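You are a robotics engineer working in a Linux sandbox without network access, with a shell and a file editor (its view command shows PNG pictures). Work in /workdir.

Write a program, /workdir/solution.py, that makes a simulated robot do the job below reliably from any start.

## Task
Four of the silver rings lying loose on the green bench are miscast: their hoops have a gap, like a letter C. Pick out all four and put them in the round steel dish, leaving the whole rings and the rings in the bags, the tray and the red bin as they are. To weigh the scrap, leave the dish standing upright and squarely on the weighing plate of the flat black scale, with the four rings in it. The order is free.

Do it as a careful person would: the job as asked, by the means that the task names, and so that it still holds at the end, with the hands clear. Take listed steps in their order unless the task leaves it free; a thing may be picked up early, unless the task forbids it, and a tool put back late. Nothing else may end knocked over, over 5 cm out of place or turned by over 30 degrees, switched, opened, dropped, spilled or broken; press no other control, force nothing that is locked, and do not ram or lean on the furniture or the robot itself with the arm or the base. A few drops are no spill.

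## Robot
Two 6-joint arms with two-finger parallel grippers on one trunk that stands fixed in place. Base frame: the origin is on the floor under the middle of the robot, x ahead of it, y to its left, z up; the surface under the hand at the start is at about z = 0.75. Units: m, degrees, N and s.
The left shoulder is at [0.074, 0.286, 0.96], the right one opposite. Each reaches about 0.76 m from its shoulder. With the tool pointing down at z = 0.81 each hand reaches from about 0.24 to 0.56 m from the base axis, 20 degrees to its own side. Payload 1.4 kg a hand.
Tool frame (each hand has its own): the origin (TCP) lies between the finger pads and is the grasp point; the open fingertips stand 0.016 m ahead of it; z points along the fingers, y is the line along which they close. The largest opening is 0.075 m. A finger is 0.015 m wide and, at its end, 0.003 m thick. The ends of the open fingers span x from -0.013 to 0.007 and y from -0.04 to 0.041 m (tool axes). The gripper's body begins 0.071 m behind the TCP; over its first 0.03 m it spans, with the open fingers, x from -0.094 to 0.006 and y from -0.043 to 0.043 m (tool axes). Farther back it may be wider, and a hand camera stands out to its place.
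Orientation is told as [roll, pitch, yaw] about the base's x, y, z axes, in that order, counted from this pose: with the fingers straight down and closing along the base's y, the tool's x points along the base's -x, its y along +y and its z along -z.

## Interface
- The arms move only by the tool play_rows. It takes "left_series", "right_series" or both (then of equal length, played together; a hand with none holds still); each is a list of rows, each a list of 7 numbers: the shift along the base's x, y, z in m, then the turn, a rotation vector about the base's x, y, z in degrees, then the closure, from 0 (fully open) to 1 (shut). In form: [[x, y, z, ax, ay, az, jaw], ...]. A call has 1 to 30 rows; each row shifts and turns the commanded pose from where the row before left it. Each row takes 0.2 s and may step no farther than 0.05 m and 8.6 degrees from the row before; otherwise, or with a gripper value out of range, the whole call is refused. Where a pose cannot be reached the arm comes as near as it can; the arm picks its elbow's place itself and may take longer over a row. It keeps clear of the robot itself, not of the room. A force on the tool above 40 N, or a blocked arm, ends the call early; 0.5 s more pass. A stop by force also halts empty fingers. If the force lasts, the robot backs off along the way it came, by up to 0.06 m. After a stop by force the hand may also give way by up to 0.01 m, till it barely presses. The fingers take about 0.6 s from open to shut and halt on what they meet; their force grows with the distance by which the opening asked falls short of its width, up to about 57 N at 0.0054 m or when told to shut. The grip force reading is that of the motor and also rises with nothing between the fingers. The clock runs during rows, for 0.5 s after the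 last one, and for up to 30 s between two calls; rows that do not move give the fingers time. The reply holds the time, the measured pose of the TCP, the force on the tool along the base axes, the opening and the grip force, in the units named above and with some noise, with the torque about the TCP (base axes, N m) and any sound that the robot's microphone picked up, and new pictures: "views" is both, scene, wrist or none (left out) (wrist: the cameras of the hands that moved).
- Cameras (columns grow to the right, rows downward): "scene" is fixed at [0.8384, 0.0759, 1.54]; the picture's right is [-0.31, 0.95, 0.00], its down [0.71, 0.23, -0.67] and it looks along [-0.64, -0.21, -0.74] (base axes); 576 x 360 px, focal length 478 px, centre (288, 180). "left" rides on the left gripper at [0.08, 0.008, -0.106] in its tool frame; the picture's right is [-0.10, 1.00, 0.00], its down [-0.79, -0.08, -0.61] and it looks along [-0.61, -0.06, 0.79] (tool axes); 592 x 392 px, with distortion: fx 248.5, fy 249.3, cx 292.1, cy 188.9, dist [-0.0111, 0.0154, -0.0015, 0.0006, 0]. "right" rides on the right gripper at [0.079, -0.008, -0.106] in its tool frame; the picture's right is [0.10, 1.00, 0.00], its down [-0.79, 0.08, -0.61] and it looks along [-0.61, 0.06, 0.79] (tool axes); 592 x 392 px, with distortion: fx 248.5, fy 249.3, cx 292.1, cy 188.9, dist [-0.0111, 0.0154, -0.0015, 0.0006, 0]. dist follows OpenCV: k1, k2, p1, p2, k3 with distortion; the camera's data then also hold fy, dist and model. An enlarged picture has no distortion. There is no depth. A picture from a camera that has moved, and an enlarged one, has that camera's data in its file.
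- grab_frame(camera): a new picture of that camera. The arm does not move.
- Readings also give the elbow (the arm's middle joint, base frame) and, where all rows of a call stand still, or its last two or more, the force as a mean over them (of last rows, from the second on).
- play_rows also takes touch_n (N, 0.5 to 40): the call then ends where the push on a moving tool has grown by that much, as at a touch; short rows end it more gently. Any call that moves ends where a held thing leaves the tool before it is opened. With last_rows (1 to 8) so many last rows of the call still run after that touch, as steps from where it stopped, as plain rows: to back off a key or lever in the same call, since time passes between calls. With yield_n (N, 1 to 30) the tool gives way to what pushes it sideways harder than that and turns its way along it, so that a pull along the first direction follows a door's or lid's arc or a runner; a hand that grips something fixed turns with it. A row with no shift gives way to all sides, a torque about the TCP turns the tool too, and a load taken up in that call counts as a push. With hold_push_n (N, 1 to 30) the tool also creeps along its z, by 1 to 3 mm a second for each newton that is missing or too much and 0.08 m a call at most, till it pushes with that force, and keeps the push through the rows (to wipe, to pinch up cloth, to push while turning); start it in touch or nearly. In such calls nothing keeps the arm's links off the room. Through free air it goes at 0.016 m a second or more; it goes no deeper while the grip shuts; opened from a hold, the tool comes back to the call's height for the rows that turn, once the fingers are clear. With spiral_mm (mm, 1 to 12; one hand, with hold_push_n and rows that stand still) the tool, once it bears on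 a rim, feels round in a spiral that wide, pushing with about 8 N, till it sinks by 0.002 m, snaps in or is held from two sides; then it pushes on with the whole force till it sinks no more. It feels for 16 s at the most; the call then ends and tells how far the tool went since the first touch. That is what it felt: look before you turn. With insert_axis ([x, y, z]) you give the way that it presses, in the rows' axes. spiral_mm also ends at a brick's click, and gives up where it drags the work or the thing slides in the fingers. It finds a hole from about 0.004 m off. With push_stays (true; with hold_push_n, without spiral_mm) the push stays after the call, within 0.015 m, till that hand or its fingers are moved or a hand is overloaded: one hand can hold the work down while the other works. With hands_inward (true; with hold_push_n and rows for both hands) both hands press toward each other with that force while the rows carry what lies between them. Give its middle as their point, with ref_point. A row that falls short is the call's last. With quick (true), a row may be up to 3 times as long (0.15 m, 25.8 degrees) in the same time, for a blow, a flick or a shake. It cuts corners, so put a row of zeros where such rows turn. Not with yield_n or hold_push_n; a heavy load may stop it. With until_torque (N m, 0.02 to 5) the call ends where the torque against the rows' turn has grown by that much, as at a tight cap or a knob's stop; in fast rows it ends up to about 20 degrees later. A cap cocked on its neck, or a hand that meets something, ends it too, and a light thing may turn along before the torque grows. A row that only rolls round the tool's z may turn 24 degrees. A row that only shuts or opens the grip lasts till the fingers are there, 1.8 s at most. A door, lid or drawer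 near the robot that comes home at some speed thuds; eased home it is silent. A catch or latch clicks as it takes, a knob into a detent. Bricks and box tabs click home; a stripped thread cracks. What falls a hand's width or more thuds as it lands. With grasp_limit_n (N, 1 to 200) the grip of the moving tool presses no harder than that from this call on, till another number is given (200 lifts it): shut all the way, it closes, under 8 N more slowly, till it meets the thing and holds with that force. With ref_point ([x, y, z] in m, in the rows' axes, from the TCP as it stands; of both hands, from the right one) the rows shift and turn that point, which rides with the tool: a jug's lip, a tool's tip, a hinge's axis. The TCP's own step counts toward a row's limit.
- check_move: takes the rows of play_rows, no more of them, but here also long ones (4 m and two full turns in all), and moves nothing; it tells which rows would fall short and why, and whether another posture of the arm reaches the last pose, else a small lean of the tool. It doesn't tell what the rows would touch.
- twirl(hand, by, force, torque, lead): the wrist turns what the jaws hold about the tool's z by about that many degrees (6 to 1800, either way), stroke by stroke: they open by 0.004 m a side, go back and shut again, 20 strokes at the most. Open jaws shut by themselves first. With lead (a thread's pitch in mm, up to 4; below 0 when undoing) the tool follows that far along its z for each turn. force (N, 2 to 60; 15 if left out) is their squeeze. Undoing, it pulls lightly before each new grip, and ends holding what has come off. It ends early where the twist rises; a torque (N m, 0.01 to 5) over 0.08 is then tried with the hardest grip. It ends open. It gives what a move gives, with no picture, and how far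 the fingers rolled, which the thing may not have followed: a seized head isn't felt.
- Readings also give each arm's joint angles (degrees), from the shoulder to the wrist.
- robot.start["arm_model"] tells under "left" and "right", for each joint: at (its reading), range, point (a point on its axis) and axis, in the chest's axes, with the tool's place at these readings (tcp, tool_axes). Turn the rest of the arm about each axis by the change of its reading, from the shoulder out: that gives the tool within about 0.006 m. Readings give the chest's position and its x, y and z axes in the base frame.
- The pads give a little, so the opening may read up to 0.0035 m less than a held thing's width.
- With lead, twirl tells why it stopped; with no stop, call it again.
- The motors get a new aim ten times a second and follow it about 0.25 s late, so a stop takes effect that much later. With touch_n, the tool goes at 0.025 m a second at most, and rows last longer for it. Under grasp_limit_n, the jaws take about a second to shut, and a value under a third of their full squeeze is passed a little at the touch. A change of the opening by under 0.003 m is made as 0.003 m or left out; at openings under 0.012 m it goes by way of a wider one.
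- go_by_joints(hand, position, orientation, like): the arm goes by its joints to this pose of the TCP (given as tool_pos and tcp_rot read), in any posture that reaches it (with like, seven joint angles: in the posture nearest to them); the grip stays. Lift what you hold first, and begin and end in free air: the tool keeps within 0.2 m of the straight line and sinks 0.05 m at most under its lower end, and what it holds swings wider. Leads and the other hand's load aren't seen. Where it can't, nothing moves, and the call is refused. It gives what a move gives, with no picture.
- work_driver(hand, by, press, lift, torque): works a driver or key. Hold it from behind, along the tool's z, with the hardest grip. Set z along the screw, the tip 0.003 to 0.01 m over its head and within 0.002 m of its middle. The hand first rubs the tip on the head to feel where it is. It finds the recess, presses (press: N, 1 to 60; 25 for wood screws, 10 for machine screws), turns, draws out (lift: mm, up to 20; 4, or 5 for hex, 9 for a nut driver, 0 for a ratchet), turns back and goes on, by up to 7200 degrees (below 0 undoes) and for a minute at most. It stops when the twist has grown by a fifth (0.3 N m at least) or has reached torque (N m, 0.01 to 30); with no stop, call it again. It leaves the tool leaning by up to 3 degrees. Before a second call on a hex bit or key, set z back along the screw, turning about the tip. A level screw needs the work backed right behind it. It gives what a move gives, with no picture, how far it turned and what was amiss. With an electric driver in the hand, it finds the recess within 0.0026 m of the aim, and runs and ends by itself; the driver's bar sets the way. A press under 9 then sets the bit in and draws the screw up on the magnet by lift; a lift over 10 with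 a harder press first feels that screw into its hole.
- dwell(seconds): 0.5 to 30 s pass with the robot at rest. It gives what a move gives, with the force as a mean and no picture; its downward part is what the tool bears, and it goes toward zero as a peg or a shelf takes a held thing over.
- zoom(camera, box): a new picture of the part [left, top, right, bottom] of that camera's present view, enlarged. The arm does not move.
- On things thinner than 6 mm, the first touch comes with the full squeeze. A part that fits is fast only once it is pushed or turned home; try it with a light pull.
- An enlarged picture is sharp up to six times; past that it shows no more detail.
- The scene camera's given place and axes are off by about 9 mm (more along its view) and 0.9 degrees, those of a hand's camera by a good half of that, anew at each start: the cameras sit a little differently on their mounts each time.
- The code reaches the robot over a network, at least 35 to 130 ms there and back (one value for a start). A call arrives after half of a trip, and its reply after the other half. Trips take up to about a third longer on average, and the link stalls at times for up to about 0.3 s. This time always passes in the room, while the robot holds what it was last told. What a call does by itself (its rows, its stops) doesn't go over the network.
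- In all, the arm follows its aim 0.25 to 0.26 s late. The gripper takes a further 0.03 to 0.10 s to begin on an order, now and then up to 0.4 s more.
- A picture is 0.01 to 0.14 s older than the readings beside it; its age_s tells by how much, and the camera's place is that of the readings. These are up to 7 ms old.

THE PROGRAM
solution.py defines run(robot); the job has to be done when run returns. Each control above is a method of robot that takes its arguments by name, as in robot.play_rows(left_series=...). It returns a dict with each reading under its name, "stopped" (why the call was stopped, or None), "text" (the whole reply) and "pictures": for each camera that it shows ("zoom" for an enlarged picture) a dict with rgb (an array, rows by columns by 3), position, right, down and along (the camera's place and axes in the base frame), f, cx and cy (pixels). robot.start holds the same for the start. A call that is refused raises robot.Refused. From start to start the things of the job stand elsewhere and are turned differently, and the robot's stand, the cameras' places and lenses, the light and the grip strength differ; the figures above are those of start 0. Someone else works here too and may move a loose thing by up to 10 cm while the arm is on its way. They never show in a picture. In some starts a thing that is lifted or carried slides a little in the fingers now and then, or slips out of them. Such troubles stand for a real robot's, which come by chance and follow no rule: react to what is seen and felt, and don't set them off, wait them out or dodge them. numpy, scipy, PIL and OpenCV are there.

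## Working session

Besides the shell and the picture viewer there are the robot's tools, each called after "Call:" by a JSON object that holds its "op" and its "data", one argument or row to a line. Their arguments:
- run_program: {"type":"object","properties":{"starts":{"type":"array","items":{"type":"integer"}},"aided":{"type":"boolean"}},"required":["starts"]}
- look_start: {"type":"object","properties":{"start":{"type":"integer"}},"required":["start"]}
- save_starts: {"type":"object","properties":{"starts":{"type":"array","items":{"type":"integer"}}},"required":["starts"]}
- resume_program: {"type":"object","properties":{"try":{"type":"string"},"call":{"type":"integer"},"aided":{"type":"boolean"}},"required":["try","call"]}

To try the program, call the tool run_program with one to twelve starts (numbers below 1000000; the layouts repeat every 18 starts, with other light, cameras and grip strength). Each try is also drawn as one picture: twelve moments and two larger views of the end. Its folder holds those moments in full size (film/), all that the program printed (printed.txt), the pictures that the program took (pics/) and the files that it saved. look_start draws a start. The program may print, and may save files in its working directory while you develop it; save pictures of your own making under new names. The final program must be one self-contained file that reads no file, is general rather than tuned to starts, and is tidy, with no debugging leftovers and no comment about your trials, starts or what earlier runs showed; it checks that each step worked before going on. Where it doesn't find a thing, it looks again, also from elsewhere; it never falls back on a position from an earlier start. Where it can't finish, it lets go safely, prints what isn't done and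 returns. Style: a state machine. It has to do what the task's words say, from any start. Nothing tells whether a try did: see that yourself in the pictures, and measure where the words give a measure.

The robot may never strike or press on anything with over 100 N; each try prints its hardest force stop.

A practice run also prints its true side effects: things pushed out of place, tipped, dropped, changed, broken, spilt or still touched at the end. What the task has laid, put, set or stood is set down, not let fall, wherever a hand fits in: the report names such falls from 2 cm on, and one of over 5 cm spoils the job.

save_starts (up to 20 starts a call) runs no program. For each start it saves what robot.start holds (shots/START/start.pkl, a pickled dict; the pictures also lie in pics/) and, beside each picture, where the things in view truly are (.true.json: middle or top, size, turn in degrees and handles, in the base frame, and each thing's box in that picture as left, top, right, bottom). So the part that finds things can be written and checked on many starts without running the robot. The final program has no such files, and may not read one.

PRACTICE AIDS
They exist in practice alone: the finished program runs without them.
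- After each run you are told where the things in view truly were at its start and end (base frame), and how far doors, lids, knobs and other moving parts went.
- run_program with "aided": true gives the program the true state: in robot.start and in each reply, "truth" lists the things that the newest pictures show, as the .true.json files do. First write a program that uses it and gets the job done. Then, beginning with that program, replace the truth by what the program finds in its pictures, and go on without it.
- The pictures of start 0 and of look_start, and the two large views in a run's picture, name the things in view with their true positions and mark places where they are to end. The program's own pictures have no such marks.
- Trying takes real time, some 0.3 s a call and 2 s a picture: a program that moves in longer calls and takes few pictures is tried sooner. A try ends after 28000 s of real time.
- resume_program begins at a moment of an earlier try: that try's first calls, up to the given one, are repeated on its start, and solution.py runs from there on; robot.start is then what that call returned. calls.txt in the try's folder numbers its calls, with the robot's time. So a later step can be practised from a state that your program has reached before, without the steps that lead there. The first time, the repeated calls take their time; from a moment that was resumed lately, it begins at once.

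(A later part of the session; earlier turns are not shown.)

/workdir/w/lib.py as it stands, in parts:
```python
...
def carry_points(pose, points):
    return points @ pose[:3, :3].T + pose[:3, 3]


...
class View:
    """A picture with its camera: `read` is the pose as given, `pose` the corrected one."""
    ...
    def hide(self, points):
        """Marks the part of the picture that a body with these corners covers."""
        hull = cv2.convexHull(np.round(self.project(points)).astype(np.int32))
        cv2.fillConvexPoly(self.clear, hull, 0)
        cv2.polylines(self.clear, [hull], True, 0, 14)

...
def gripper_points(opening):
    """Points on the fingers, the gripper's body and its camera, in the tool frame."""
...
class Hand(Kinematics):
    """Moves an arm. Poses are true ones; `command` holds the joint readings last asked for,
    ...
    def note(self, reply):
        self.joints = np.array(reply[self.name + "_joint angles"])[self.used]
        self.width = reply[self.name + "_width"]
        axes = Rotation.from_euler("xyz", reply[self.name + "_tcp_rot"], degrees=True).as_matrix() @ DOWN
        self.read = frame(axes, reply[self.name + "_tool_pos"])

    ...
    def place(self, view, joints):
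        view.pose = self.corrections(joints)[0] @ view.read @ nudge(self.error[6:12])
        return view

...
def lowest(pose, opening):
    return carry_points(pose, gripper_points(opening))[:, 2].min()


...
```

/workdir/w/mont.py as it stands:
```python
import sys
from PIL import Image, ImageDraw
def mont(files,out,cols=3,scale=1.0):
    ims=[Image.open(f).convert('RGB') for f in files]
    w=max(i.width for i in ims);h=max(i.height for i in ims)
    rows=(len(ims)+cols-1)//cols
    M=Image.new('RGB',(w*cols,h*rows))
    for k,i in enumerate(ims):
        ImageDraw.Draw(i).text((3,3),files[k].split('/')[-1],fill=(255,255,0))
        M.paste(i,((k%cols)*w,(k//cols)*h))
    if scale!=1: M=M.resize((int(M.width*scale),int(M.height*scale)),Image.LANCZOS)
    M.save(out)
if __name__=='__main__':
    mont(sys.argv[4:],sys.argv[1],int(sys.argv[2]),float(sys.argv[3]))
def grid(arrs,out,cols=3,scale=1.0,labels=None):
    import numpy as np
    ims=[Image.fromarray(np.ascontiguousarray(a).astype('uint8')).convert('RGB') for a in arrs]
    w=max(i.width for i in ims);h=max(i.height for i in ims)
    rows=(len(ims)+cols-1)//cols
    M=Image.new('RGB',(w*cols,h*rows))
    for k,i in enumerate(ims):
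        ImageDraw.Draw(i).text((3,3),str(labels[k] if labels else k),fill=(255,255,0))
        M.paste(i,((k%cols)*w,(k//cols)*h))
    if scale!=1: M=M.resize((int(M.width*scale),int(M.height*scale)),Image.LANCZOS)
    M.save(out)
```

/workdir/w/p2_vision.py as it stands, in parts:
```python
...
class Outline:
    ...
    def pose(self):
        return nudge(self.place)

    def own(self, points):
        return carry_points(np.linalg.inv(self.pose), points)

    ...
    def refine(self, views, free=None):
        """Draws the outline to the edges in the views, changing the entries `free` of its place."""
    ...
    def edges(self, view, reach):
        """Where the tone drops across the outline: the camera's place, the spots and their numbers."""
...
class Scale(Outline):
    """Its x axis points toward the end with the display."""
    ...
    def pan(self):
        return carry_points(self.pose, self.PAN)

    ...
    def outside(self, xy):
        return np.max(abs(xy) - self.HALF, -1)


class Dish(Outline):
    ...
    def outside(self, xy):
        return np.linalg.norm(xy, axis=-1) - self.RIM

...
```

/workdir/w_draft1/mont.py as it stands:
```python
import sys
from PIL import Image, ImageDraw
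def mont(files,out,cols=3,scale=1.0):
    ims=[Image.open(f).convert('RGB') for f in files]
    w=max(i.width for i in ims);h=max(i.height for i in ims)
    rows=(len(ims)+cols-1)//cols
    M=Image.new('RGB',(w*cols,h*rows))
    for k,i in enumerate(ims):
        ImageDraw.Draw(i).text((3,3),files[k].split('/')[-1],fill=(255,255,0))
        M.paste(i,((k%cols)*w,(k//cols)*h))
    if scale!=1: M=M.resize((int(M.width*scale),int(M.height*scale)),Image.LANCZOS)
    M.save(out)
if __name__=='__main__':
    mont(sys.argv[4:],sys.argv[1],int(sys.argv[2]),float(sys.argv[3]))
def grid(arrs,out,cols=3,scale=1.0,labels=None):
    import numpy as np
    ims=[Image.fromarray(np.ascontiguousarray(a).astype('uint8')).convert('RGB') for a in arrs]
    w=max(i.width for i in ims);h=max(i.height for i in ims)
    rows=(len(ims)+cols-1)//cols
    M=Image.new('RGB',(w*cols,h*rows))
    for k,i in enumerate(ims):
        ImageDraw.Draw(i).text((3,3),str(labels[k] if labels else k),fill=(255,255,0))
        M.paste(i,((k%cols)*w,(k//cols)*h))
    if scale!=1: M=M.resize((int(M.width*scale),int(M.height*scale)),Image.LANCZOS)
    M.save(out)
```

Call:
{"op": "run_program", "data": {
  "starts": [18,22,23,25],
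  "aided": true
}}

```text
start 18: the program ran to its end; ended at 267 s after 119 calls; force stops 0; side effects: none; picture: runs/008_start18/film.png
truly, at the start (base frame, m): miscast open ring middle [0.192, -0.124, 0.754], turned 10.0 degrees; steel weighing dish middle [0.458, -0.232, 0.771], turned -57.0 degrees; miscast open ring middle [0.306, -0.158, 0.754], turned 73.0 degrees; miscast open ring middle [0.328, -0.062, 0.754], turned -152.0 degrees; miscast open ring middle [0.194, 0.093, 0.754], turned -27.0 degrees; bench scale pan top [0.412, 0.08, 0.768], turned 90.0 degrees; slim ring middle [0.34, -0.299, 0.752], turned 90.0 degrees; bench scale middle [0.43, 0.08, 0.759], turned 90.0 degrees; bench scale tare button middle [0.516, 0.135, 0.769], slid to -0.0 (shut 0.0, open 0.002); small signet ring middle [0.518, -0.433, 0.755], turned -38.0 degrees; slim ring middle [0.536, -0.419, 0.756], turned -109.0 degrees; small signet ring middle [0.548, -0.415, 0.753], turned 124.0 degrees; small signet ring middle [0.547, -0.423, 0.762], turned -27.0 degrees; slim ring middle [0.506, -0.461, 0.752], turned 112.0 degrees; domed ring middle [0.573, -0.401, 0.758], turned 106.0 degrees; small signet ring middle [0.558, -0.423, 0.756], turned 107.0 degrees
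truly, at the end (base frame, m): miscast open ring middle [0.378, 0.073, 0.786], turned 38.0 degrees; steel weighing dish middle [0.406, 0.078, 0.789], turned -19.0 degrees; miscast open ring middle [0.409, 0.051, 0.786], turned 106.0 degrees; miscast open ring middle [0.432, 0.078, 0.786], turned -35.0 degrees; miscast open ring middle [0.401, 0.107, 0.786], turned -13.0 degrees; bench scale pan top [0.412, 0.08, 0.768], turned 90.0 degrees; slim ring middle [0.34, -0.299, 0.752], turned 90.0 degrees; inspection lamp cord middle [0.3, 0.495, 0.754]; ring sizing stick middle [0.44, 0.48, 0.851], turned 90.0 degrees; faceted band ring middle [0.501, 0.321, 0.753], turned 24.0 degrees; faceted band ring middle [0.508, 0.307, 0.761], turned 4.0 degrees; faceted band ring middle [0.515, 0.331, 0.759], turned -39.0 degrees; faceted band ring middle [0.507, 0.29, 0.759], turned -65.0 degrees; faceted band ring middle [0.505, 0.29, 0.753], turned -109.0 degrees; faceted band ring middle [0.499, 0.259, 0.757], turned -83.0 degrees; faceted band ring middle [0.517, 0.342, 0.753], turned 81.0 degrees
truly, parts that move: bench scale tare button slides from 0 (shut) to 2 (open) mm: -0 at the start, -0 to -0 on the way, -0 at the end; lower lamp arm turns from -25 (shut) to 15 (open) degrees: -0 at the start, -0 to -0 on the way, -0 at the end
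map sur R R R R cou siz gri shi set cou siz fin | 119 calls 267 s

start 22: the program ran to its end; ended at 293 s after 134 calls; force stops 0; side effects: none; picture: runs/008_start22/film.png
truly, at the start (base frame, m): miscast open ring middle [0.321, -0.037, 0.754], turned 151.0 degrees; steel weighing dish middle [0.465, -0.114, 0.771], turned -160.0 degrees; miscast open ring middle [0.254, -0.217, 0.754], turned 153.0 degrees; miscast open ring middle [0.307, -0.104, 0.754], turned -180.0 degrees; miscast open ring middle [0.205, 0.139, 0.754], turned 129.0 degrees; bench scale pan top [0.412, 0.08, 0.768], turned 90.0 degrees; bench scale middle [0.43, 0.08, 0.759], turned 90.0 degrees; slim ring middle [0.34, -0.299, 0.752], turned 90.0 degrees; bench scale tare button middle [0.516, 0.135, 0.769], slid to -0.0 (shut 0.0, open 0.002); faceted band ring middle [0.514, 0.211, 0.759], turned -20.0 degrees; faceted band ring middle [0.499, 0.259, 0.757], turned -83.0 degrees; faceted band ring middle [0.521, 0.247, 0.767], turned -58.0 degrees; faceted band ring middle [0.507, 0.252, 0.756], turned -31.0 degrees; faceted band ring middle [0.523, 0.241, 0.763], turned 12.0 degrees; faceted band ring middle [0.532, 0.23, 0.759], turned -42.0 degrees; faceted band ring middle [0.523, 0.255, 0.767], turned 132.0 degrees
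truly, at the end (base frame, m): miscast open ring middle [0.429, 0.098, 0.786], turned 147.0 degrees; steel weighing dish middle [0.414, 0.079, 0.789], turned -137.0 degrees; miscast open ring middle [0.393, 0.055, 0.786], turned 165.0 degrees; miscast open ring middle [0.437, 0.061, 0.786], turned -104.0 degrees; miscast open ring middle [0.39, 0.096, 0.786], turned 125.0 degrees; bench scale pan top [0.412, 0.08, 0.768], turned 90.0 degrees; slim ring middle [0.34, -0.299, 0.752], turned 90.0 degrees; inspection lamp cord middle [0.3, 0.495, 0.754]; ring sizing stick middle [0.44, 0.48, 0.851], turned 90.0 degrees; faceted band ring middle [0.501, 0.321, 0.753], turned 24.0 degrees; faceted band ring middle [0.508, 0.307, 0.761], turned 4.0 degrees; faceted band ring middle [0.507, 0.29, 0.759], turned -65.0 degrees; faceted band ring middle [0.515, 0.331, 0.759], turned -39.0 degrees; faceted band ring middle [0.505, 0.29, 0.753], turned -109.0 degrees; faceted band ring middle [0.499, 0.259, 0.757], turned -83.0 degrees; faceted band ring middle [0.517, 0.342, 0.753], turned 81.0 degrees
truly, parts that move: bench scale tare button slides from 0 (shut) to 2 (open) mm: -0 at the start, -0 to -0 on the way, -0 at the end
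map sur ins R R R R cou siz gri shi set cou siz fin | 134 calls 293 s

start 23: the program ran to its end; ended at 499 s after 217 calls; force stops 0; side effects: none; picture: runs/008_start23/film.png
truly, at the start (base frame, m): miscast open ring middle [0.422, -0.219, 0.754], turned -60.0 degrees; steel weighing dish middle [0.513, -0.057, 0.771], turned 84.0 degrees; miscast open ring middle [0.274, -0.052, 0.754], turned -51.0 degrees; miscast open ring middle [0.298, 0.045, 0.754], turned 72.0 degrees; bench scale pan top [0.462, 0.13, 0.768], turned 90.0 degrees; bench scale middle [0.48, 0.13, 0.759], turned 90.0 degrees; slim ring middle [0.39, -0.249, 0.752], turned 90.0 degrees; bench scale tare button middle [0.566, 0.185, 0.769], slid to -0.0 (shut 0.0, open 0.002); faceted band ring middle [0.564, 0.261, 0.759], turned -20.0 degrees; faceted band ring middle [0.548, 0.309, 0.757], turned -83.0 degrees; faceted band ring middle [0.557, 0.302, 0.756], turned -31.0 degrees; faceted band ring middle [0.571, 0.297, 0.767], turned -58.0 degrees; faceted band ring middle [0.573, 0.291, 0.763], turned 12.0 degrees; faceted band ring middle [0.582, 0.28, 0.759], turned -42.0 degrees; faceted band ring middle [0.573, 0.305, 0.767], turned 132.0 degrees; faceted band ring middle [0.572, 0.295, 0.753], turned -19.0 degrees
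truly, at the end (base frame, m): miscast open ring middle [0.453, 0.153, 0.786], turned -64.0 degrees; steel weighing dish middle [0.457, 0.129, 0.789], turned 93.0 degrees; miscast open ring middle [0.431, 0.121, 0.786], turned -48.0 degrees; miscast open ring middle [0.46, 0.096, 0.786], turned 126.0 degrees; miscast open ring middle [0.485, 0.133, 0.786], turned 22.0 degrees; bench scale pan top [0.462, 0.13, 0.768], turned 90.0 degrees; inspection lamp plug middle [0.237, 0.57, 0.812], turned 90.0 degrees; slim ring middle [0.39, -0.249, 0.752], turned 90.0 degrees; inspection lamp cord middle [0.35, 0.546, 0.754]; ring sizing stick middle [0.49, 0.53, 0.851], turned 90.0 degrees; faceted band ring middle [0.548, 0.309, 0.757], turned -83.0 degrees; faceted band ring middle [0.558, 0.358, 0.761], turned 4.0 degrees; faceted band ring middle [0.551, 0.371, 0.753], turned 24.0 degrees; faceted band ring middle [0.557, 0.34, 0.759], turned -65.0 degrees; faceted band ring middle [0.554, 0.34, 0.753], turned -109.0 degrees; faceted band ring middle [0.557, 0.302, 0.756], turned -31.0 degrees
truly, parts that move: bench scale tare button slides from 0 (shut) to 2 (open) mm: -0 at the start, -0 to -0 on the way, -0 at the end; lower lamp arm turns from -25 (shut) to 15 (open) degrees: -0 at the start, -0 to -0 on the way, -0 at the end
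survey: a pose is out of reach
map sur R R ins R ins ins ins ins cou sur ins ins ins ins ins ins cou sur ins ins ins ins ins cou SUR cha map sur R cou siz gri shi set cou siz fin | 217 calls 499 s

start 25: the program ran to its end; ended at 284 s after 143 calls; force stops 0; side effects: none; picture: runs/008_start25/film.png
truly, at the start (base frame, m): miscast open ring middle [0.446, -0.125, 0.754], turned 126.0 degrees; steel weighing dish middle [0.558, -0.014, 0.771], turned -177.0 degrees; miscast open ring middle [0.45, -0.058, 0.754], turned 144.0 degrees; miscast open ring middle [0.44, 0.066, 0.754], turned -121.0 degrees; miscast open ring middle [0.235, 0.074, 0.754], turned 57.0 degrees; bench scale pan top [0.512, 0.18, 0.768], turned 90.0 degrees; slim ring middle [0.44, -0.199, 0.752], turned 90.0 degrees; bench scale middle [0.53, 0.18, 0.759], turned 90.0 degrees; bench scale tare button middle [0.616, 0.235, 0.769], slid to -0.0 (shut 0.0, open 0.002); faceted band ring middle [0.614, 0.311, 0.759], turned -20.0 degrees; faceted band ring middle [0.599, 0.359, 0.757], turned -83.0 degrees; faceted band ring middle [0.607, 0.352, 0.756], turned -31.0 degrees; faceted band ring middle [0.621, 0.347, 0.767], turned -58.0 degrees; small signet ring middle [0.686, 0.126, 0.753], turned -45.0 degrees; faceted band ring middle [0.623, 0.341, 0.763], turned 12.0 degrees; faceted band ring middle [0.632, 0.33, 0.759], turned -42.0 degrees
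truly, at the end (base frame, m): miscast open ring middle [0.51, 0.211, 0.786], turned 148.0 degrees; steel weighing dish middle [0.508, 0.18, 0.789], turned -150.0 degrees; miscast open ring middle [0.528, 0.156, 0.786], turned 147.0 degrees; miscast open ring middle [0.544, 0.181, 0.786], turned -115.0 degrees; miscast open ring middle [0.494, 0.158, 0.786], turned -4.0 degrees; bench scale pan top [0.512, 0.18, 0.768], turned 90.0 degrees; inspection lamp plug middle [0.287, 0.62, 0.812], turned 90.0 degrees; slim ring middle [0.44, -0.199, 0.752], turned 90.0 degrees; inspection lamp cord middle [0.4, 0.595, 0.754]; domed ring middle [0.288, -0.674, 0.758], turned 90.0 degrees; small signet ring middle [0.382, -0.674, 0.757], turned 90.0 degrees; bench scale middle [0.53, 0.18, 0.759], turned 90.0 degrees; domed ring middle [0.247, -0.698, 0.758], turned -133.0 degrees; ring sizing stick middle [0.54, 0.58, 0.851], turned 90.0 degrees; faceted band ring middle [0.599, 0.359, 0.757], turned -83.0 degrees; slim ring middle [0.606, -0.361, 0.752], turned 112.0 degrees
truly, parts that move: bench scale tare button slides from 0 (shut) to 2 (open) mm: -0 at the start, -0 to -0 on the way, -0 at the end
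map sur ins R R ins R R cou siz gri shi set cou siz fin | 143 calls 284 s
```

```bash
cd /workdir/runs; cat 008_start23/notes.txt | grep -v ' lay \| carry' ; for s in 18 22 25; do echo == $s; grep -h 'survey\|inspect\|approach\|count\|size_up\|!' 008_start$s/notes.txt | cut -c1-150; done
```

```text
3 8s map_bench 
18 46s survey dish [507.4 -51.6] 0.93 scale [475.1 132.6] -0.1 0.85 spots [[270, -48], [293, 50], [384, -240], [418, -215], [630, 78], [556, 268], [654, 287]] mount [ 0.3 -2.1 12.7]
21 55s inspect [268.2 -45.4] y309 r9.2 f0.43 [41 95  5] True
24 63s approach [268.6 -45. ] y310 r9.2 f0.48 [44 94  0] True
30 76s pinch w 19.1 lean 0 rel -1
40 95s inspect [290.9  46.4] y73 r10.9 f0.42 [47 95  0] True
44 105s approach [293.9  46.5] y73 r10.7 f0.40 [50 95  0] True
50 117s pinch w 22.1 lean 0 rel -0
61 142s inspect [ 387.5 -248.1] y314 r8.5 f0.37 [ 43  76 103] False
64 146s inspect [ 419.8 -213.5] y301 r9.3 f0.42 [44 92  4] True
67 153s approach [ 419.2 -214.5] y301 r9.2 f0.47 [45 95  0] True
72 164s pinch w 19.1 lean 0 rel 10
78 177s inspect [ 419.2 -214.5] y301 r9.2 f0.47 [45 95  0] True
81 180s inspect [633.3  81.8] y287 r11.7 f0.30 [37 36 97] False
81 180s inspect [633.3  81.8] y287 r11.7 f0.30 [37 36 97] False
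81 180s inspect [633.3  81.8] y287 r11.7 f0.30 [37 36 97] False
84 183s count dish [512.2 -53.8 792. ] 0.47 scores [86 86 77 30]
99 224s survey dish [509.8 -53.6] 0.84 scale [477.2 133. ] 0.1 0.93 spots [[384, -243], [634, 78], [558, 270], [659, 288]] mount [ 0.3 -1.4  9.5]
102 233s inspect [ 384.2 -247.1] y210 r8.5 f0.37 [45 77 99] False
102 233s inspect [ 384.2 -247.1] y210 r8.5 f0.37 [45 77 99] False
106 242s inspect [633.9  80.1] y307 r11.2 f0.31 [37 12 94] False
106 242s inspect [633.9  80.1] y307 r11.2 f0.31 [37 12 94] False
106 242s inspect [633.9  80.1] y307 r11.2 f0.31 [37 12 94] False
106 242s inspect [633.9  80.1] y307 r11.2 f0.31 [37 12 94] False
109 246s count dish [511.5 -54.2 792. ] 0.76 scores [84 81 80 35]
125 290s survey dish [509.5 -53.8] 0.81 scale [477.7 137. ] -0.2 0.65 spots [[170, 116], [385, -243], [633, 77], [661, 287]] mount [ 0.9 -1.3  8.6]
129 304s inspect [175.2 115.1] y342 r8.3 f0.23 [ 43  62 130] False
132 310s inspect [ 389.  -250.6] y60 r8.9 f0.34 [ 44  72 105] False
135 316s inspect [633.5  79.3] y307 r11.2 f0.31 [37 11 95] False
135 316s inspect [633.5  79.3] y307 r11.2 f0.31 [37 11 95] False
135 316s inspect [633.5  79.3] y307 r11.2 f0.31 [37 11 95] False
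138 320s count dish [511.5 -54.7 792. ] 0.76 scores [85 81 80 30]
145 survey RAISED a pose is out of reach
145 338s change_hands 
147 344s map_bench 
162 387s survey dish [503.6 -49.6] 0.72 scale [466.7 136.6] 0.5 1.00 spots [[165, 118], [378, -241], [650, 291]] mount [ 1.6 -3.4 -6.2]
165 396s inspect [162.7 116.2] y342 r8.3 f0.32 [47 96 82] True
168 402s approach [162.8 117.2] y340 r8.1 f0.32 [ 44  96 103] False
177 420s pinch w 17.6 lean 25 rel 23
187 438s count dish [506.5 -50.5 792. ] 0.40 scores [86 85 85 82 16]
189 443s size_up off [  57.  -187.7  -18. ] dish 0.40 scale 0.54
200 460s grip_dish w 2.7 dish [502.2 -51.4 792. ] 0.66
206 474s shift_dish 
210 483s set_down 
213 487s count dish [445.3 135.9 810. ] 0.36 scores [93 86 82 74 39]
215 490s size_up off [-4.1 -1.2  0. ] dish 0.40 scale 0.47
217 499s finish 
== 18
18 46s survey dish [ 460.5 -230.6] 0.98 scale [431.8  79.7] -0.2 1.00 spots [[194, -124], [196, 92], [307, -157], [330, -62], [341, -296], [515, 212],
21 55s inspect [ 192.9 -122.7] y10 r9.3 f0.41 [40 89 11] True
24 60s approach [ 192.3 -123.5] y11 r9.3 f0.41 [40 89 12] True
38 90s inspect [189.7  94.1] y334 r8.3 f0.43 [39 96  6] True
41 96s approach [191.9  95.8] y335 r8.3 f0.43 [38 96 10] True
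56 127s inspect [ 306.8 -157.7] y74 r9.3 f0.42 [46 95 -1] True
59 135s approach [ 309.3 -160.1] y73 r9.3 f0.45 [51 91 -5] True
74 168s inspect [329.8 -61.8] y209 r10.9 f0.40 [41 96  2] True
77 173s approach [332.2 -61.8] y208 r10.9 f0.41 [44 91 -6] True
95 210s count dish [ 462.8 -234.2  792. ] 0.53 scores [85 82 79 75 44]
97 214s size_up off [  49.8 -312.8  -18. ] dish 0.53 scale 0.56
115 255s count dish [408.3  78.9 810. ] 0.47 scores [84 84 80 77 27]
117 258s size_up off [-2.8  0.8  0. ] dish 0.37 scale 0.32
== 22
18 47s survey dish [ 457.5 -114.7] 1.00 scale [426.   77.8] -0.2 0.92 spots [[154, 7], [249, -217], [302, -105], [314, -39], [199, 136], [331, -295], 
22 59s inspect [150.9  -3.7] y348 r8.1 f0.02 [  6 -69 -19] False
26 70s inspect [202.5 136. ] y128 r8.2 f0.41 [44 94  7] True
29 77s approach [199.9 136.5] y128 r8.3 f0.42 [42 94  8] True
48 114s inspect [ 247.3 -221.2] y153 r9.3 f0.40 [41 95  8] True
51 120s approach [ 247.3 -220.2] y154 r9.3 f0.41 [42 95  1] True
67 153s inspect [ 301.4 -107. ] y180 r10.9 f0.40 [43 94  4] True
70 159s approach [ 302.6 -107.1] y180 r10.9 f0.43 [43 94  1] True
86 193s inspect [315.1 -40.5] y151 r9.3 f0.40 [43 94  8] True
89 199s approach [315.9 -40.3] y151 r9.3 f0.43 [42 96  2] True
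108 234s count dish [ 461.9 -118.3  792. ] 0.51 scores [85 84 81 77 36]
110 238s size_up off [  54.4 -196.8  -18. ] dish 0.51 scale 0.48
129 280s count dish [414.   75.4 810. ] 0.34 scores [85 83 81 79 43]
132 284s size_up off [ 4. -3.  0.] dish 0.38 scale 0.36
== 25
18 46s survey dish [549.  -10.9] 0.96 scale [523.6 182.2] 0.4 0.82 spots [[210, -34], [227, 77], [440, -51], [431, 69], [436, -121], [431, -196], [604
21 55s inspect [203.9 -35.4] y85 r6.5 f0.14 [36 47 55] False
24 60s inspect [222.4  74.8] y58 r8.3 f0.41 [44 92 17] True
27 67s approach [225.1  75.3] y58 r8.3 f0.45 [44 94 14] True
44 99s inspect [431.7  72.7] y240 r10.9 f0.41 [43 96  1] True
48 111s approach [432.3  70.9] y240 r10.9 f0.35 [44 66 -2] True
68 145s inspect [ 431.2 -198.1] y136 r8.6 f0.35 [ 44  80 103] False
71 148s inspect [ 438.3 -123.3] y126 r9.3 f0.38 [49 91  1] True
74 155s approach [ 441.2 -124.4] y126 r9.3 f0.42 [50 92 -5] True
93 190s inspect [443.7 -55.9] y144 r9.4 f0.42 [47 91  7] True
96 196s approach [445.8 -57.2] y144 r9.3 f0.44 [47 96  8] True
115 230s count dish [552.8 -11.  792. ] 0.39 scores [88 85 83 81 27]
117 234s size_up off [  49.1 -195.   -18. ] dish 0.39 scale 0.45
139 272s count dish [502.6 186.9 810. ] 0.38 scores [86 83 76 75 36]
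141 275s size_up off [-0.8  2.6  0. ] dish 0.42 scale 0.31
```

View /workdir/runs/008_start23/film.png

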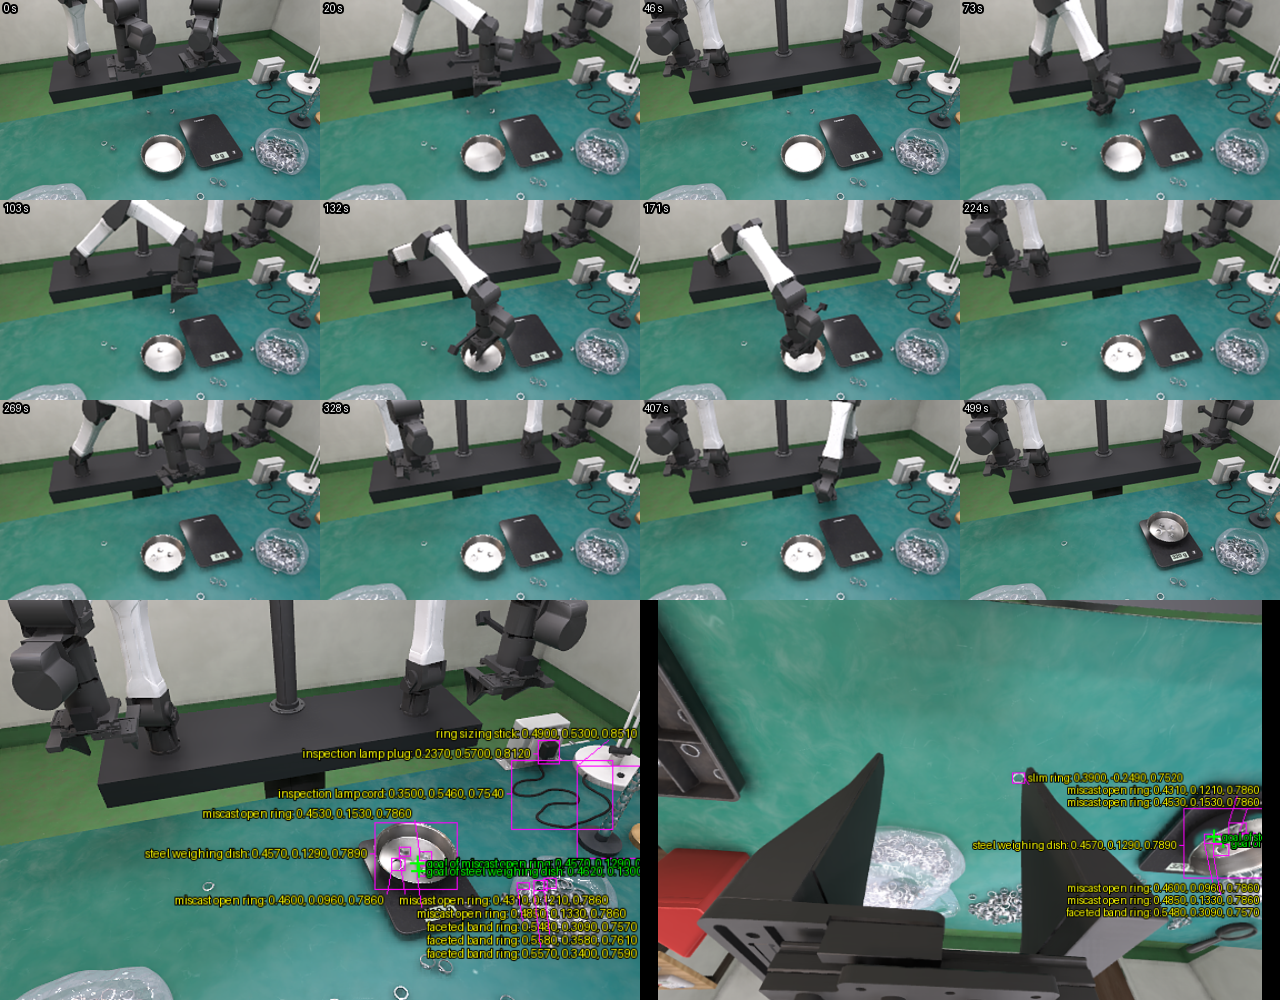

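```bash
cd /workdir/w && cat > lv.py <<'E'
import pickle,sys,glob
from lib import *
from mont import grid
np.set_printoptions(precision=1,suppress=True,linewidth=200)
class Rb: pass
def load(run):
    d=pickle.load(open(sorted(glob.glob(f'/workdir/runs/{run}/log.pkl'))[-1],'rb'));rb=Rb();rb.start=d['start']
    h=Hand(rb,'right');h.other=Hand(rb,'left')
    return d['log'],h
def pic(e): return list(e['reply']['pictures'].values())[0]
def pics(log): return [e for e in log if e['call'] in('grab_frame','zoom')]
def idx(log,e): return [i for i,x in enumerate(log) if x is e][0]
def state_after(log,e): return [x for x in log[idx(log,e):] if x['call']=='state'][0]
def view(e,h,log):
    if e.get('hand')=='left': h=h.other
    v=View(pic(e));h.error=e['error']
    later=[x for x in log if x.get('n',0)>e['n'] and x.get('hand')==e.get('hand')]
    if later and e['state']!='survey': h.error=later[0]['error']
    if e['state']=='survey': h.error=([x for x in later if x['state']!='survey']+[e])[0]['error']
    if e['kw']['camera']=='scene':
        v.pose=state_after(log,e)['scene'];return v
    if e['call']=='grab_frame': v.hide(carry_points(v.read@np.linalg.inv(h.mount),gripper_points(e['width'])[:-4]))
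    return h.place(v,e['joints'])
def truth(log,e,name):
    for x in log[:idx(log,e)+1][::-1]:
        for t in x.get('reply',{}).get('truth',None) or []:
            if t['name']==name: return t
if __name__=='__main__':
    log,h=load(sys.argv[1]);P=pics(log)
    if len(sys.argv)>2 and sys.argv[2]=='moves':
        a,b=int(sys.argv[3]),int(sys.argv[4])
        for e in log:
            if a<=e.get('n',-1)<=b and e['call']=='play_rows':
                k=h.other if e.get('hand')=='left' else h
                r=e['reply'];k.error=e['error'];k.note(r);p=k.pose
                print(e['n'],e['state'],len(e['kw'].get(k.name+'_series',[])),'pos',p[:3,3]*1e3,'low %.1f'%(lowest(p,k.width)*1e3),'q-c',k.joints-e['command'],'F',np.array(r[k.name+'_ft_force']),'w %.1f g %.0f'%(k.width*1e3,r[k.name+'_grip_force']),r['stopped'] or '')
    else:
        if len(sys.argv)>2: ns=eval(sys.argv[2]);P=[e for e in P if e['n'] in ns]
        cols=int(sys.argv[3]) if len(sys.argv)>3 else 3
        grid([pic(e)['rgb'] for e in P],'/workdir/w/a.png',cols,min(1,3/cols),['%d %s'%(e['n'],e['state']) for e in P])
E
python3 lv.py 008_start23 '[7,9,11,18,113,115,128,129,164,165,167,168]' 3
```

```text
(no output)
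```

View /workdir/w/a.png

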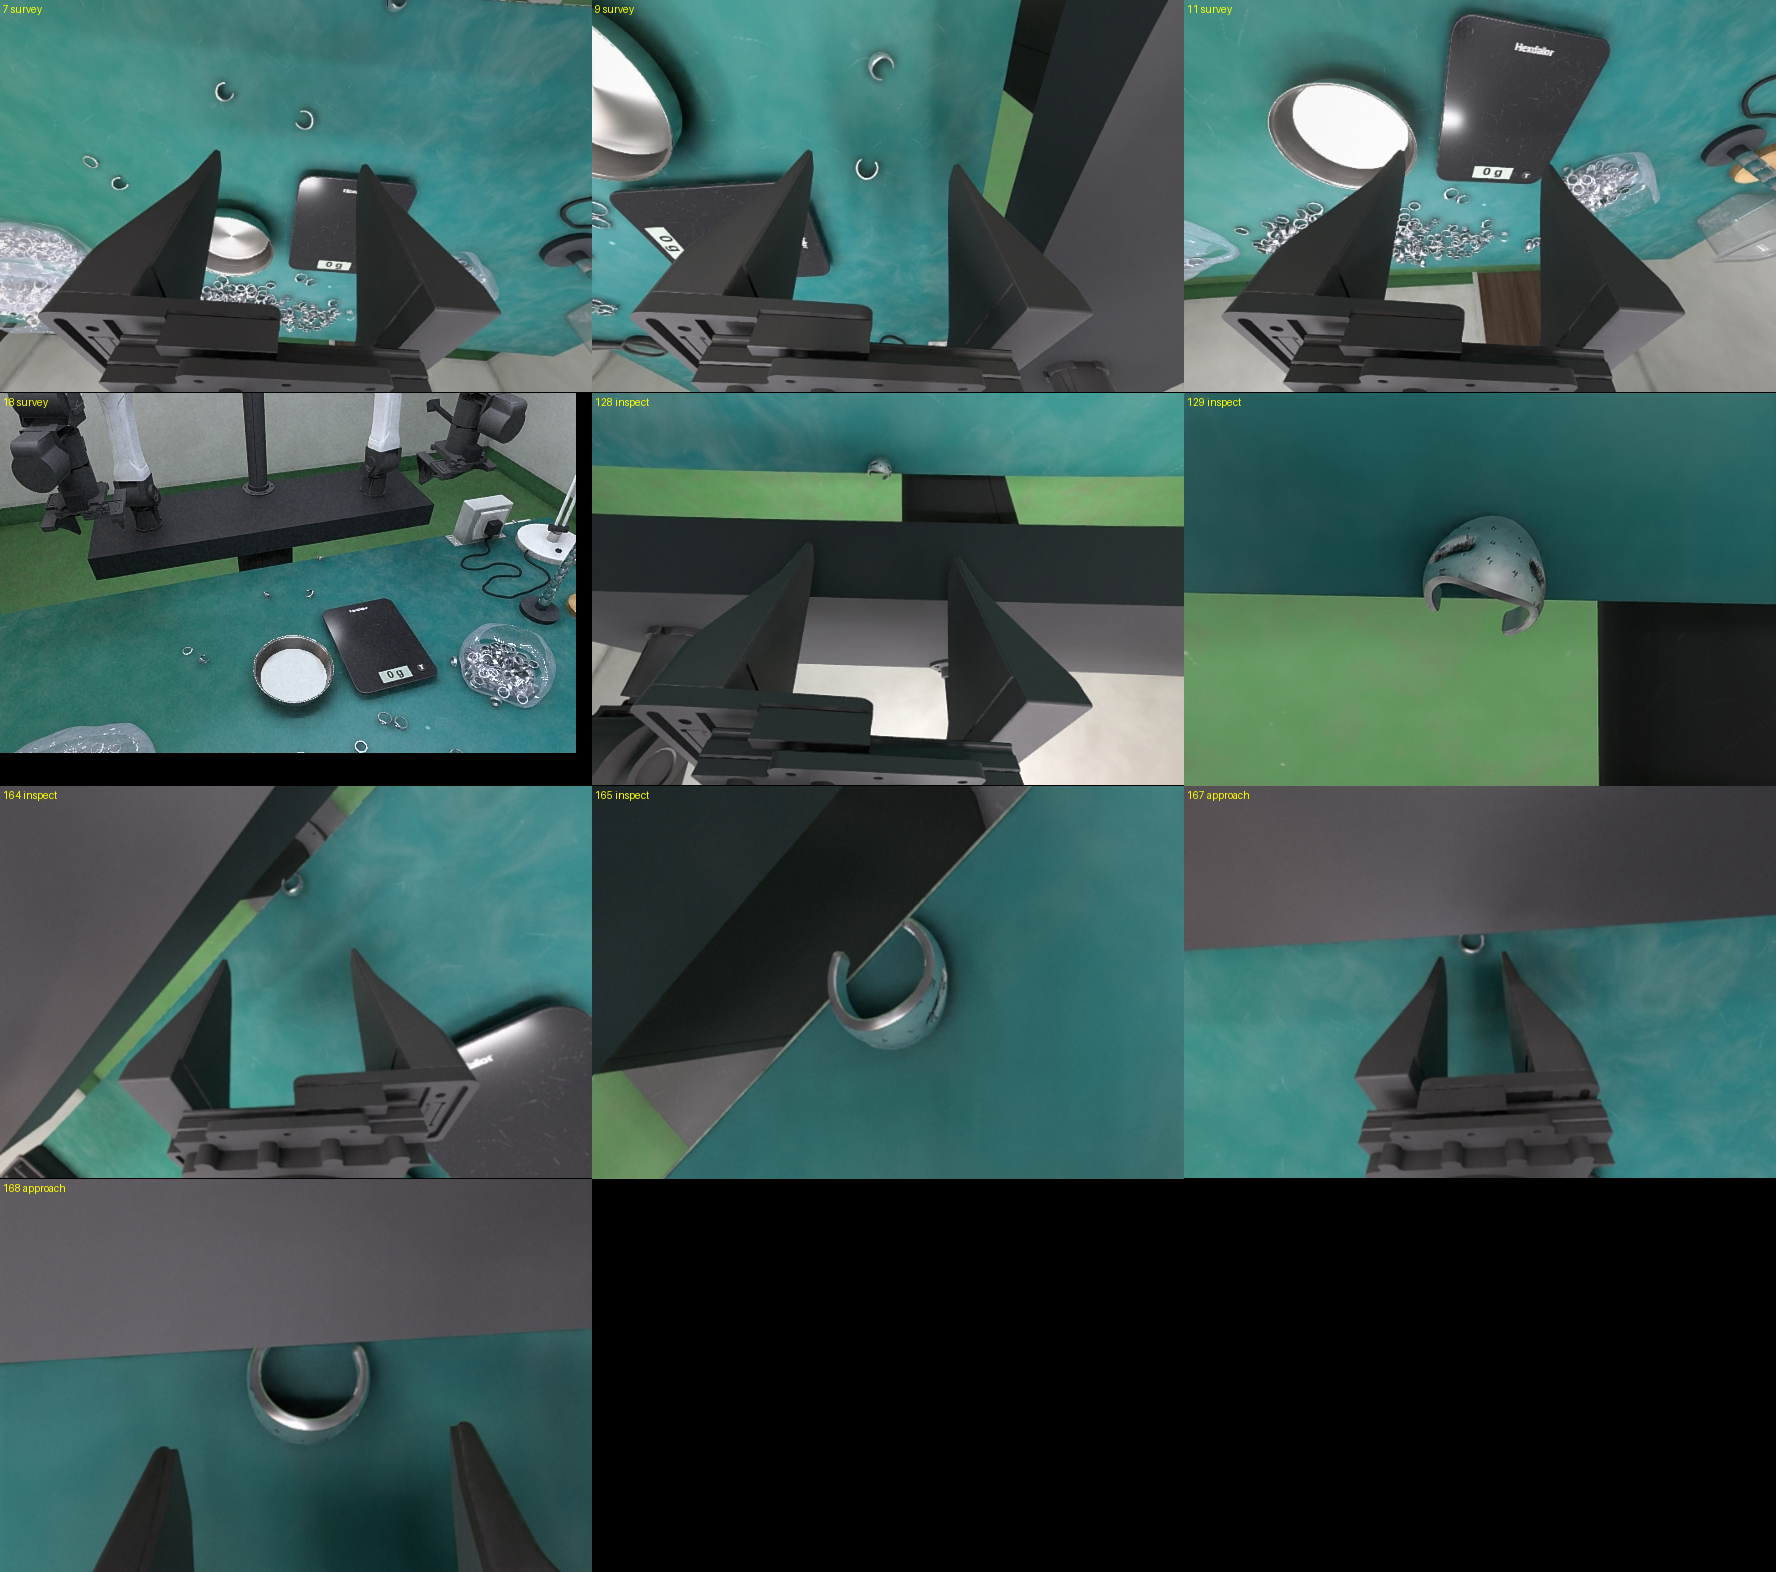

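```bash
cd /workdir/w && cat > t19.py <<'E'
from lv import *
import sys
for run in sys.argv[1:]:
    log,h=load(run);print(run)
    for e in pics(log):
        if e['state'] in('count','size_up') and e['call']=='grab_frame':
            v=view(e,h,log);st=state_after(log,e)
            d=Dish();d.place=st['dish'].copy();s=Scale();s.place=st['scale'].copy()
            out='%d %s '%(e['n'],e['state'])
            d.refine([v]);eye,sp,i=d.edges(v,.003)
            if len(i)>10:
                r=d.outside(d.own(sp)[:,:2])*1e3;out+='dish seen %.2f res %.1f+-%.1f sup %.2f'%(len(i)/90,np.median(r),r.std(),d.support)
            s.refine([v]);eye,sp,i=s.edges(v,.004)
            if len(i)>10:
                r=s.outside(s.own(sp)[:,:2])*1e3;E=s.own(v.pose[:3,3])
                out+=' scale eye %s'%(E*1e3).round()+' sides '+' '.join('%d:%.1f'%((i//25==k).sum(),np.median(r[i//25==k])) if (i//25==k).any() else '-' for k in range(4))
                td=np.array(truth(log,e,'steel weighing dish')['centre']);ts=np.array(truth(log,e,'bench scale pan')['top'])
                if d.support>.25: out+=' relerr %s'%(((d.xy-s.pan[:2])-(td-ts)[:2])*1e3)
            print('  ',out)
E
python3 t19.py 008_start18 008_start22 008_start23 008_start25; python3 lv.py 008_start18 '[94,95,97,114,115,117]' 3
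```

```text
008_start18
   94 count dish seen 0.67 res 0.6+-0.6 sup 0.52
   97 size_up  scale eye [  9. -83. 306.] sides - 22:0.2 16:0.0 15:0.6
   114 count dish seen 0.59 res 0.6+-0.6 sup 0.42 scale eye [  5. -76. 300.] sides - 11:0.3 14:0.2 14:0.5 relerr [1.8 2.3]
   117 size_up dish seen 0.61 res 0.5+-0.9 sup 0.34 scale eye [  7. -82. 303.] sides - 10:0.1 13:0.1 14:0.3 relerr [3.3 2.7]
008_start22
   107 count dish seen 0.70 res 0.3+-0.5 sup 0.53
   110 size_up  scale eye [-94.  30. 309.] sides 18:0.1 16:0.8 15:3.5 15:0.1
   128 count dish seen 0.48 res -0.2+-1.4 sup 0.33 scale eye [-89.  27. 302.] sides 18:0.0 16:0.0 13:3.4 8:1.5 relerr [ 2.4 -1. ]
   132 size_up dish seen 0.59 res 0.1+-1.3 sup 0.39 scale eye [-101.   28.  312.] sides 18:0.0 17:0.1 15:3.5 8:1.7 relerr [ 1.9 -1.9]
008_start23
   83 count dish seen 0.63 res 0.3+-0.6 sup 0.43
   108 count dish seen 0.66 res 0.3+-0.2 sup 0.70 scale eye [  31. -263.  272.] sides 25:-0.0 2:-3.4 - 9:0.0 relerr [-0.4 -3.3]
   137 count dish seen 0.68 res 0.3+-0.2 sup 0.71 scale eye [  29. -264.  272.] sides 25:0.0 4:-3.2 - 10:0.0 relerr [-0.4 -3.6]
   186 count dish seen 0.71 res 0.4+-0.8 sup 0.40 scale eye [ -75. -200.  277.] sides - 2:-2.9 25:-0.0 12:-0.0 relerr [ 6.  -1.8]
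   189 size_up  scale eye [-88. -67. 311.] sides 24:2.5 4:0.2 23:0.1 16:0.4
   212 count dish seen 0.46 res 0.5+-0.6 sup 0.36 scale eye [-86. -53. 307.] sides 25:0.1 5:3.9 21:2.4 12:0.0 relerr [-1.7  2.5]
   215 size_up dish seen 0.49 res 0.5+-0.7 sup 0.40 scale eye [-87. -63. 315.] sides 25:2.9 6:0.4 23:0.4 13:0.2 relerr [ 0.9 -0.2]
008_start25
   114 count dish seen 0.66 res 0.6+-0.9 sup 0.34 scale eye [  -6. -302.  268.] sides 25:-0.0 - - 10:-0.1 relerr [ 1.1 -4.1]
   117 size_up dish seen 0.18 res 0.7+-0.2 sup 0.00 scale eye [ -49. -155.  276.] sides - 22:-0.7 8:0.0 16:-0.3
   138 count dish seen 0.63 res 0.4+-1.3 sup 0.39 scale eye [ -46. -137.  266.] sides - 5:0.2 8:0.0 15:0.0 relerr [3.4 3. ]
   141 size_up dish seen 0.67 res 0.5+-1.2 sup 0.43 scale eye [ -55. -148.  270.] sides - 6:0.1 11:0.0 15:0.0 relerr [3.1 2.6]
```

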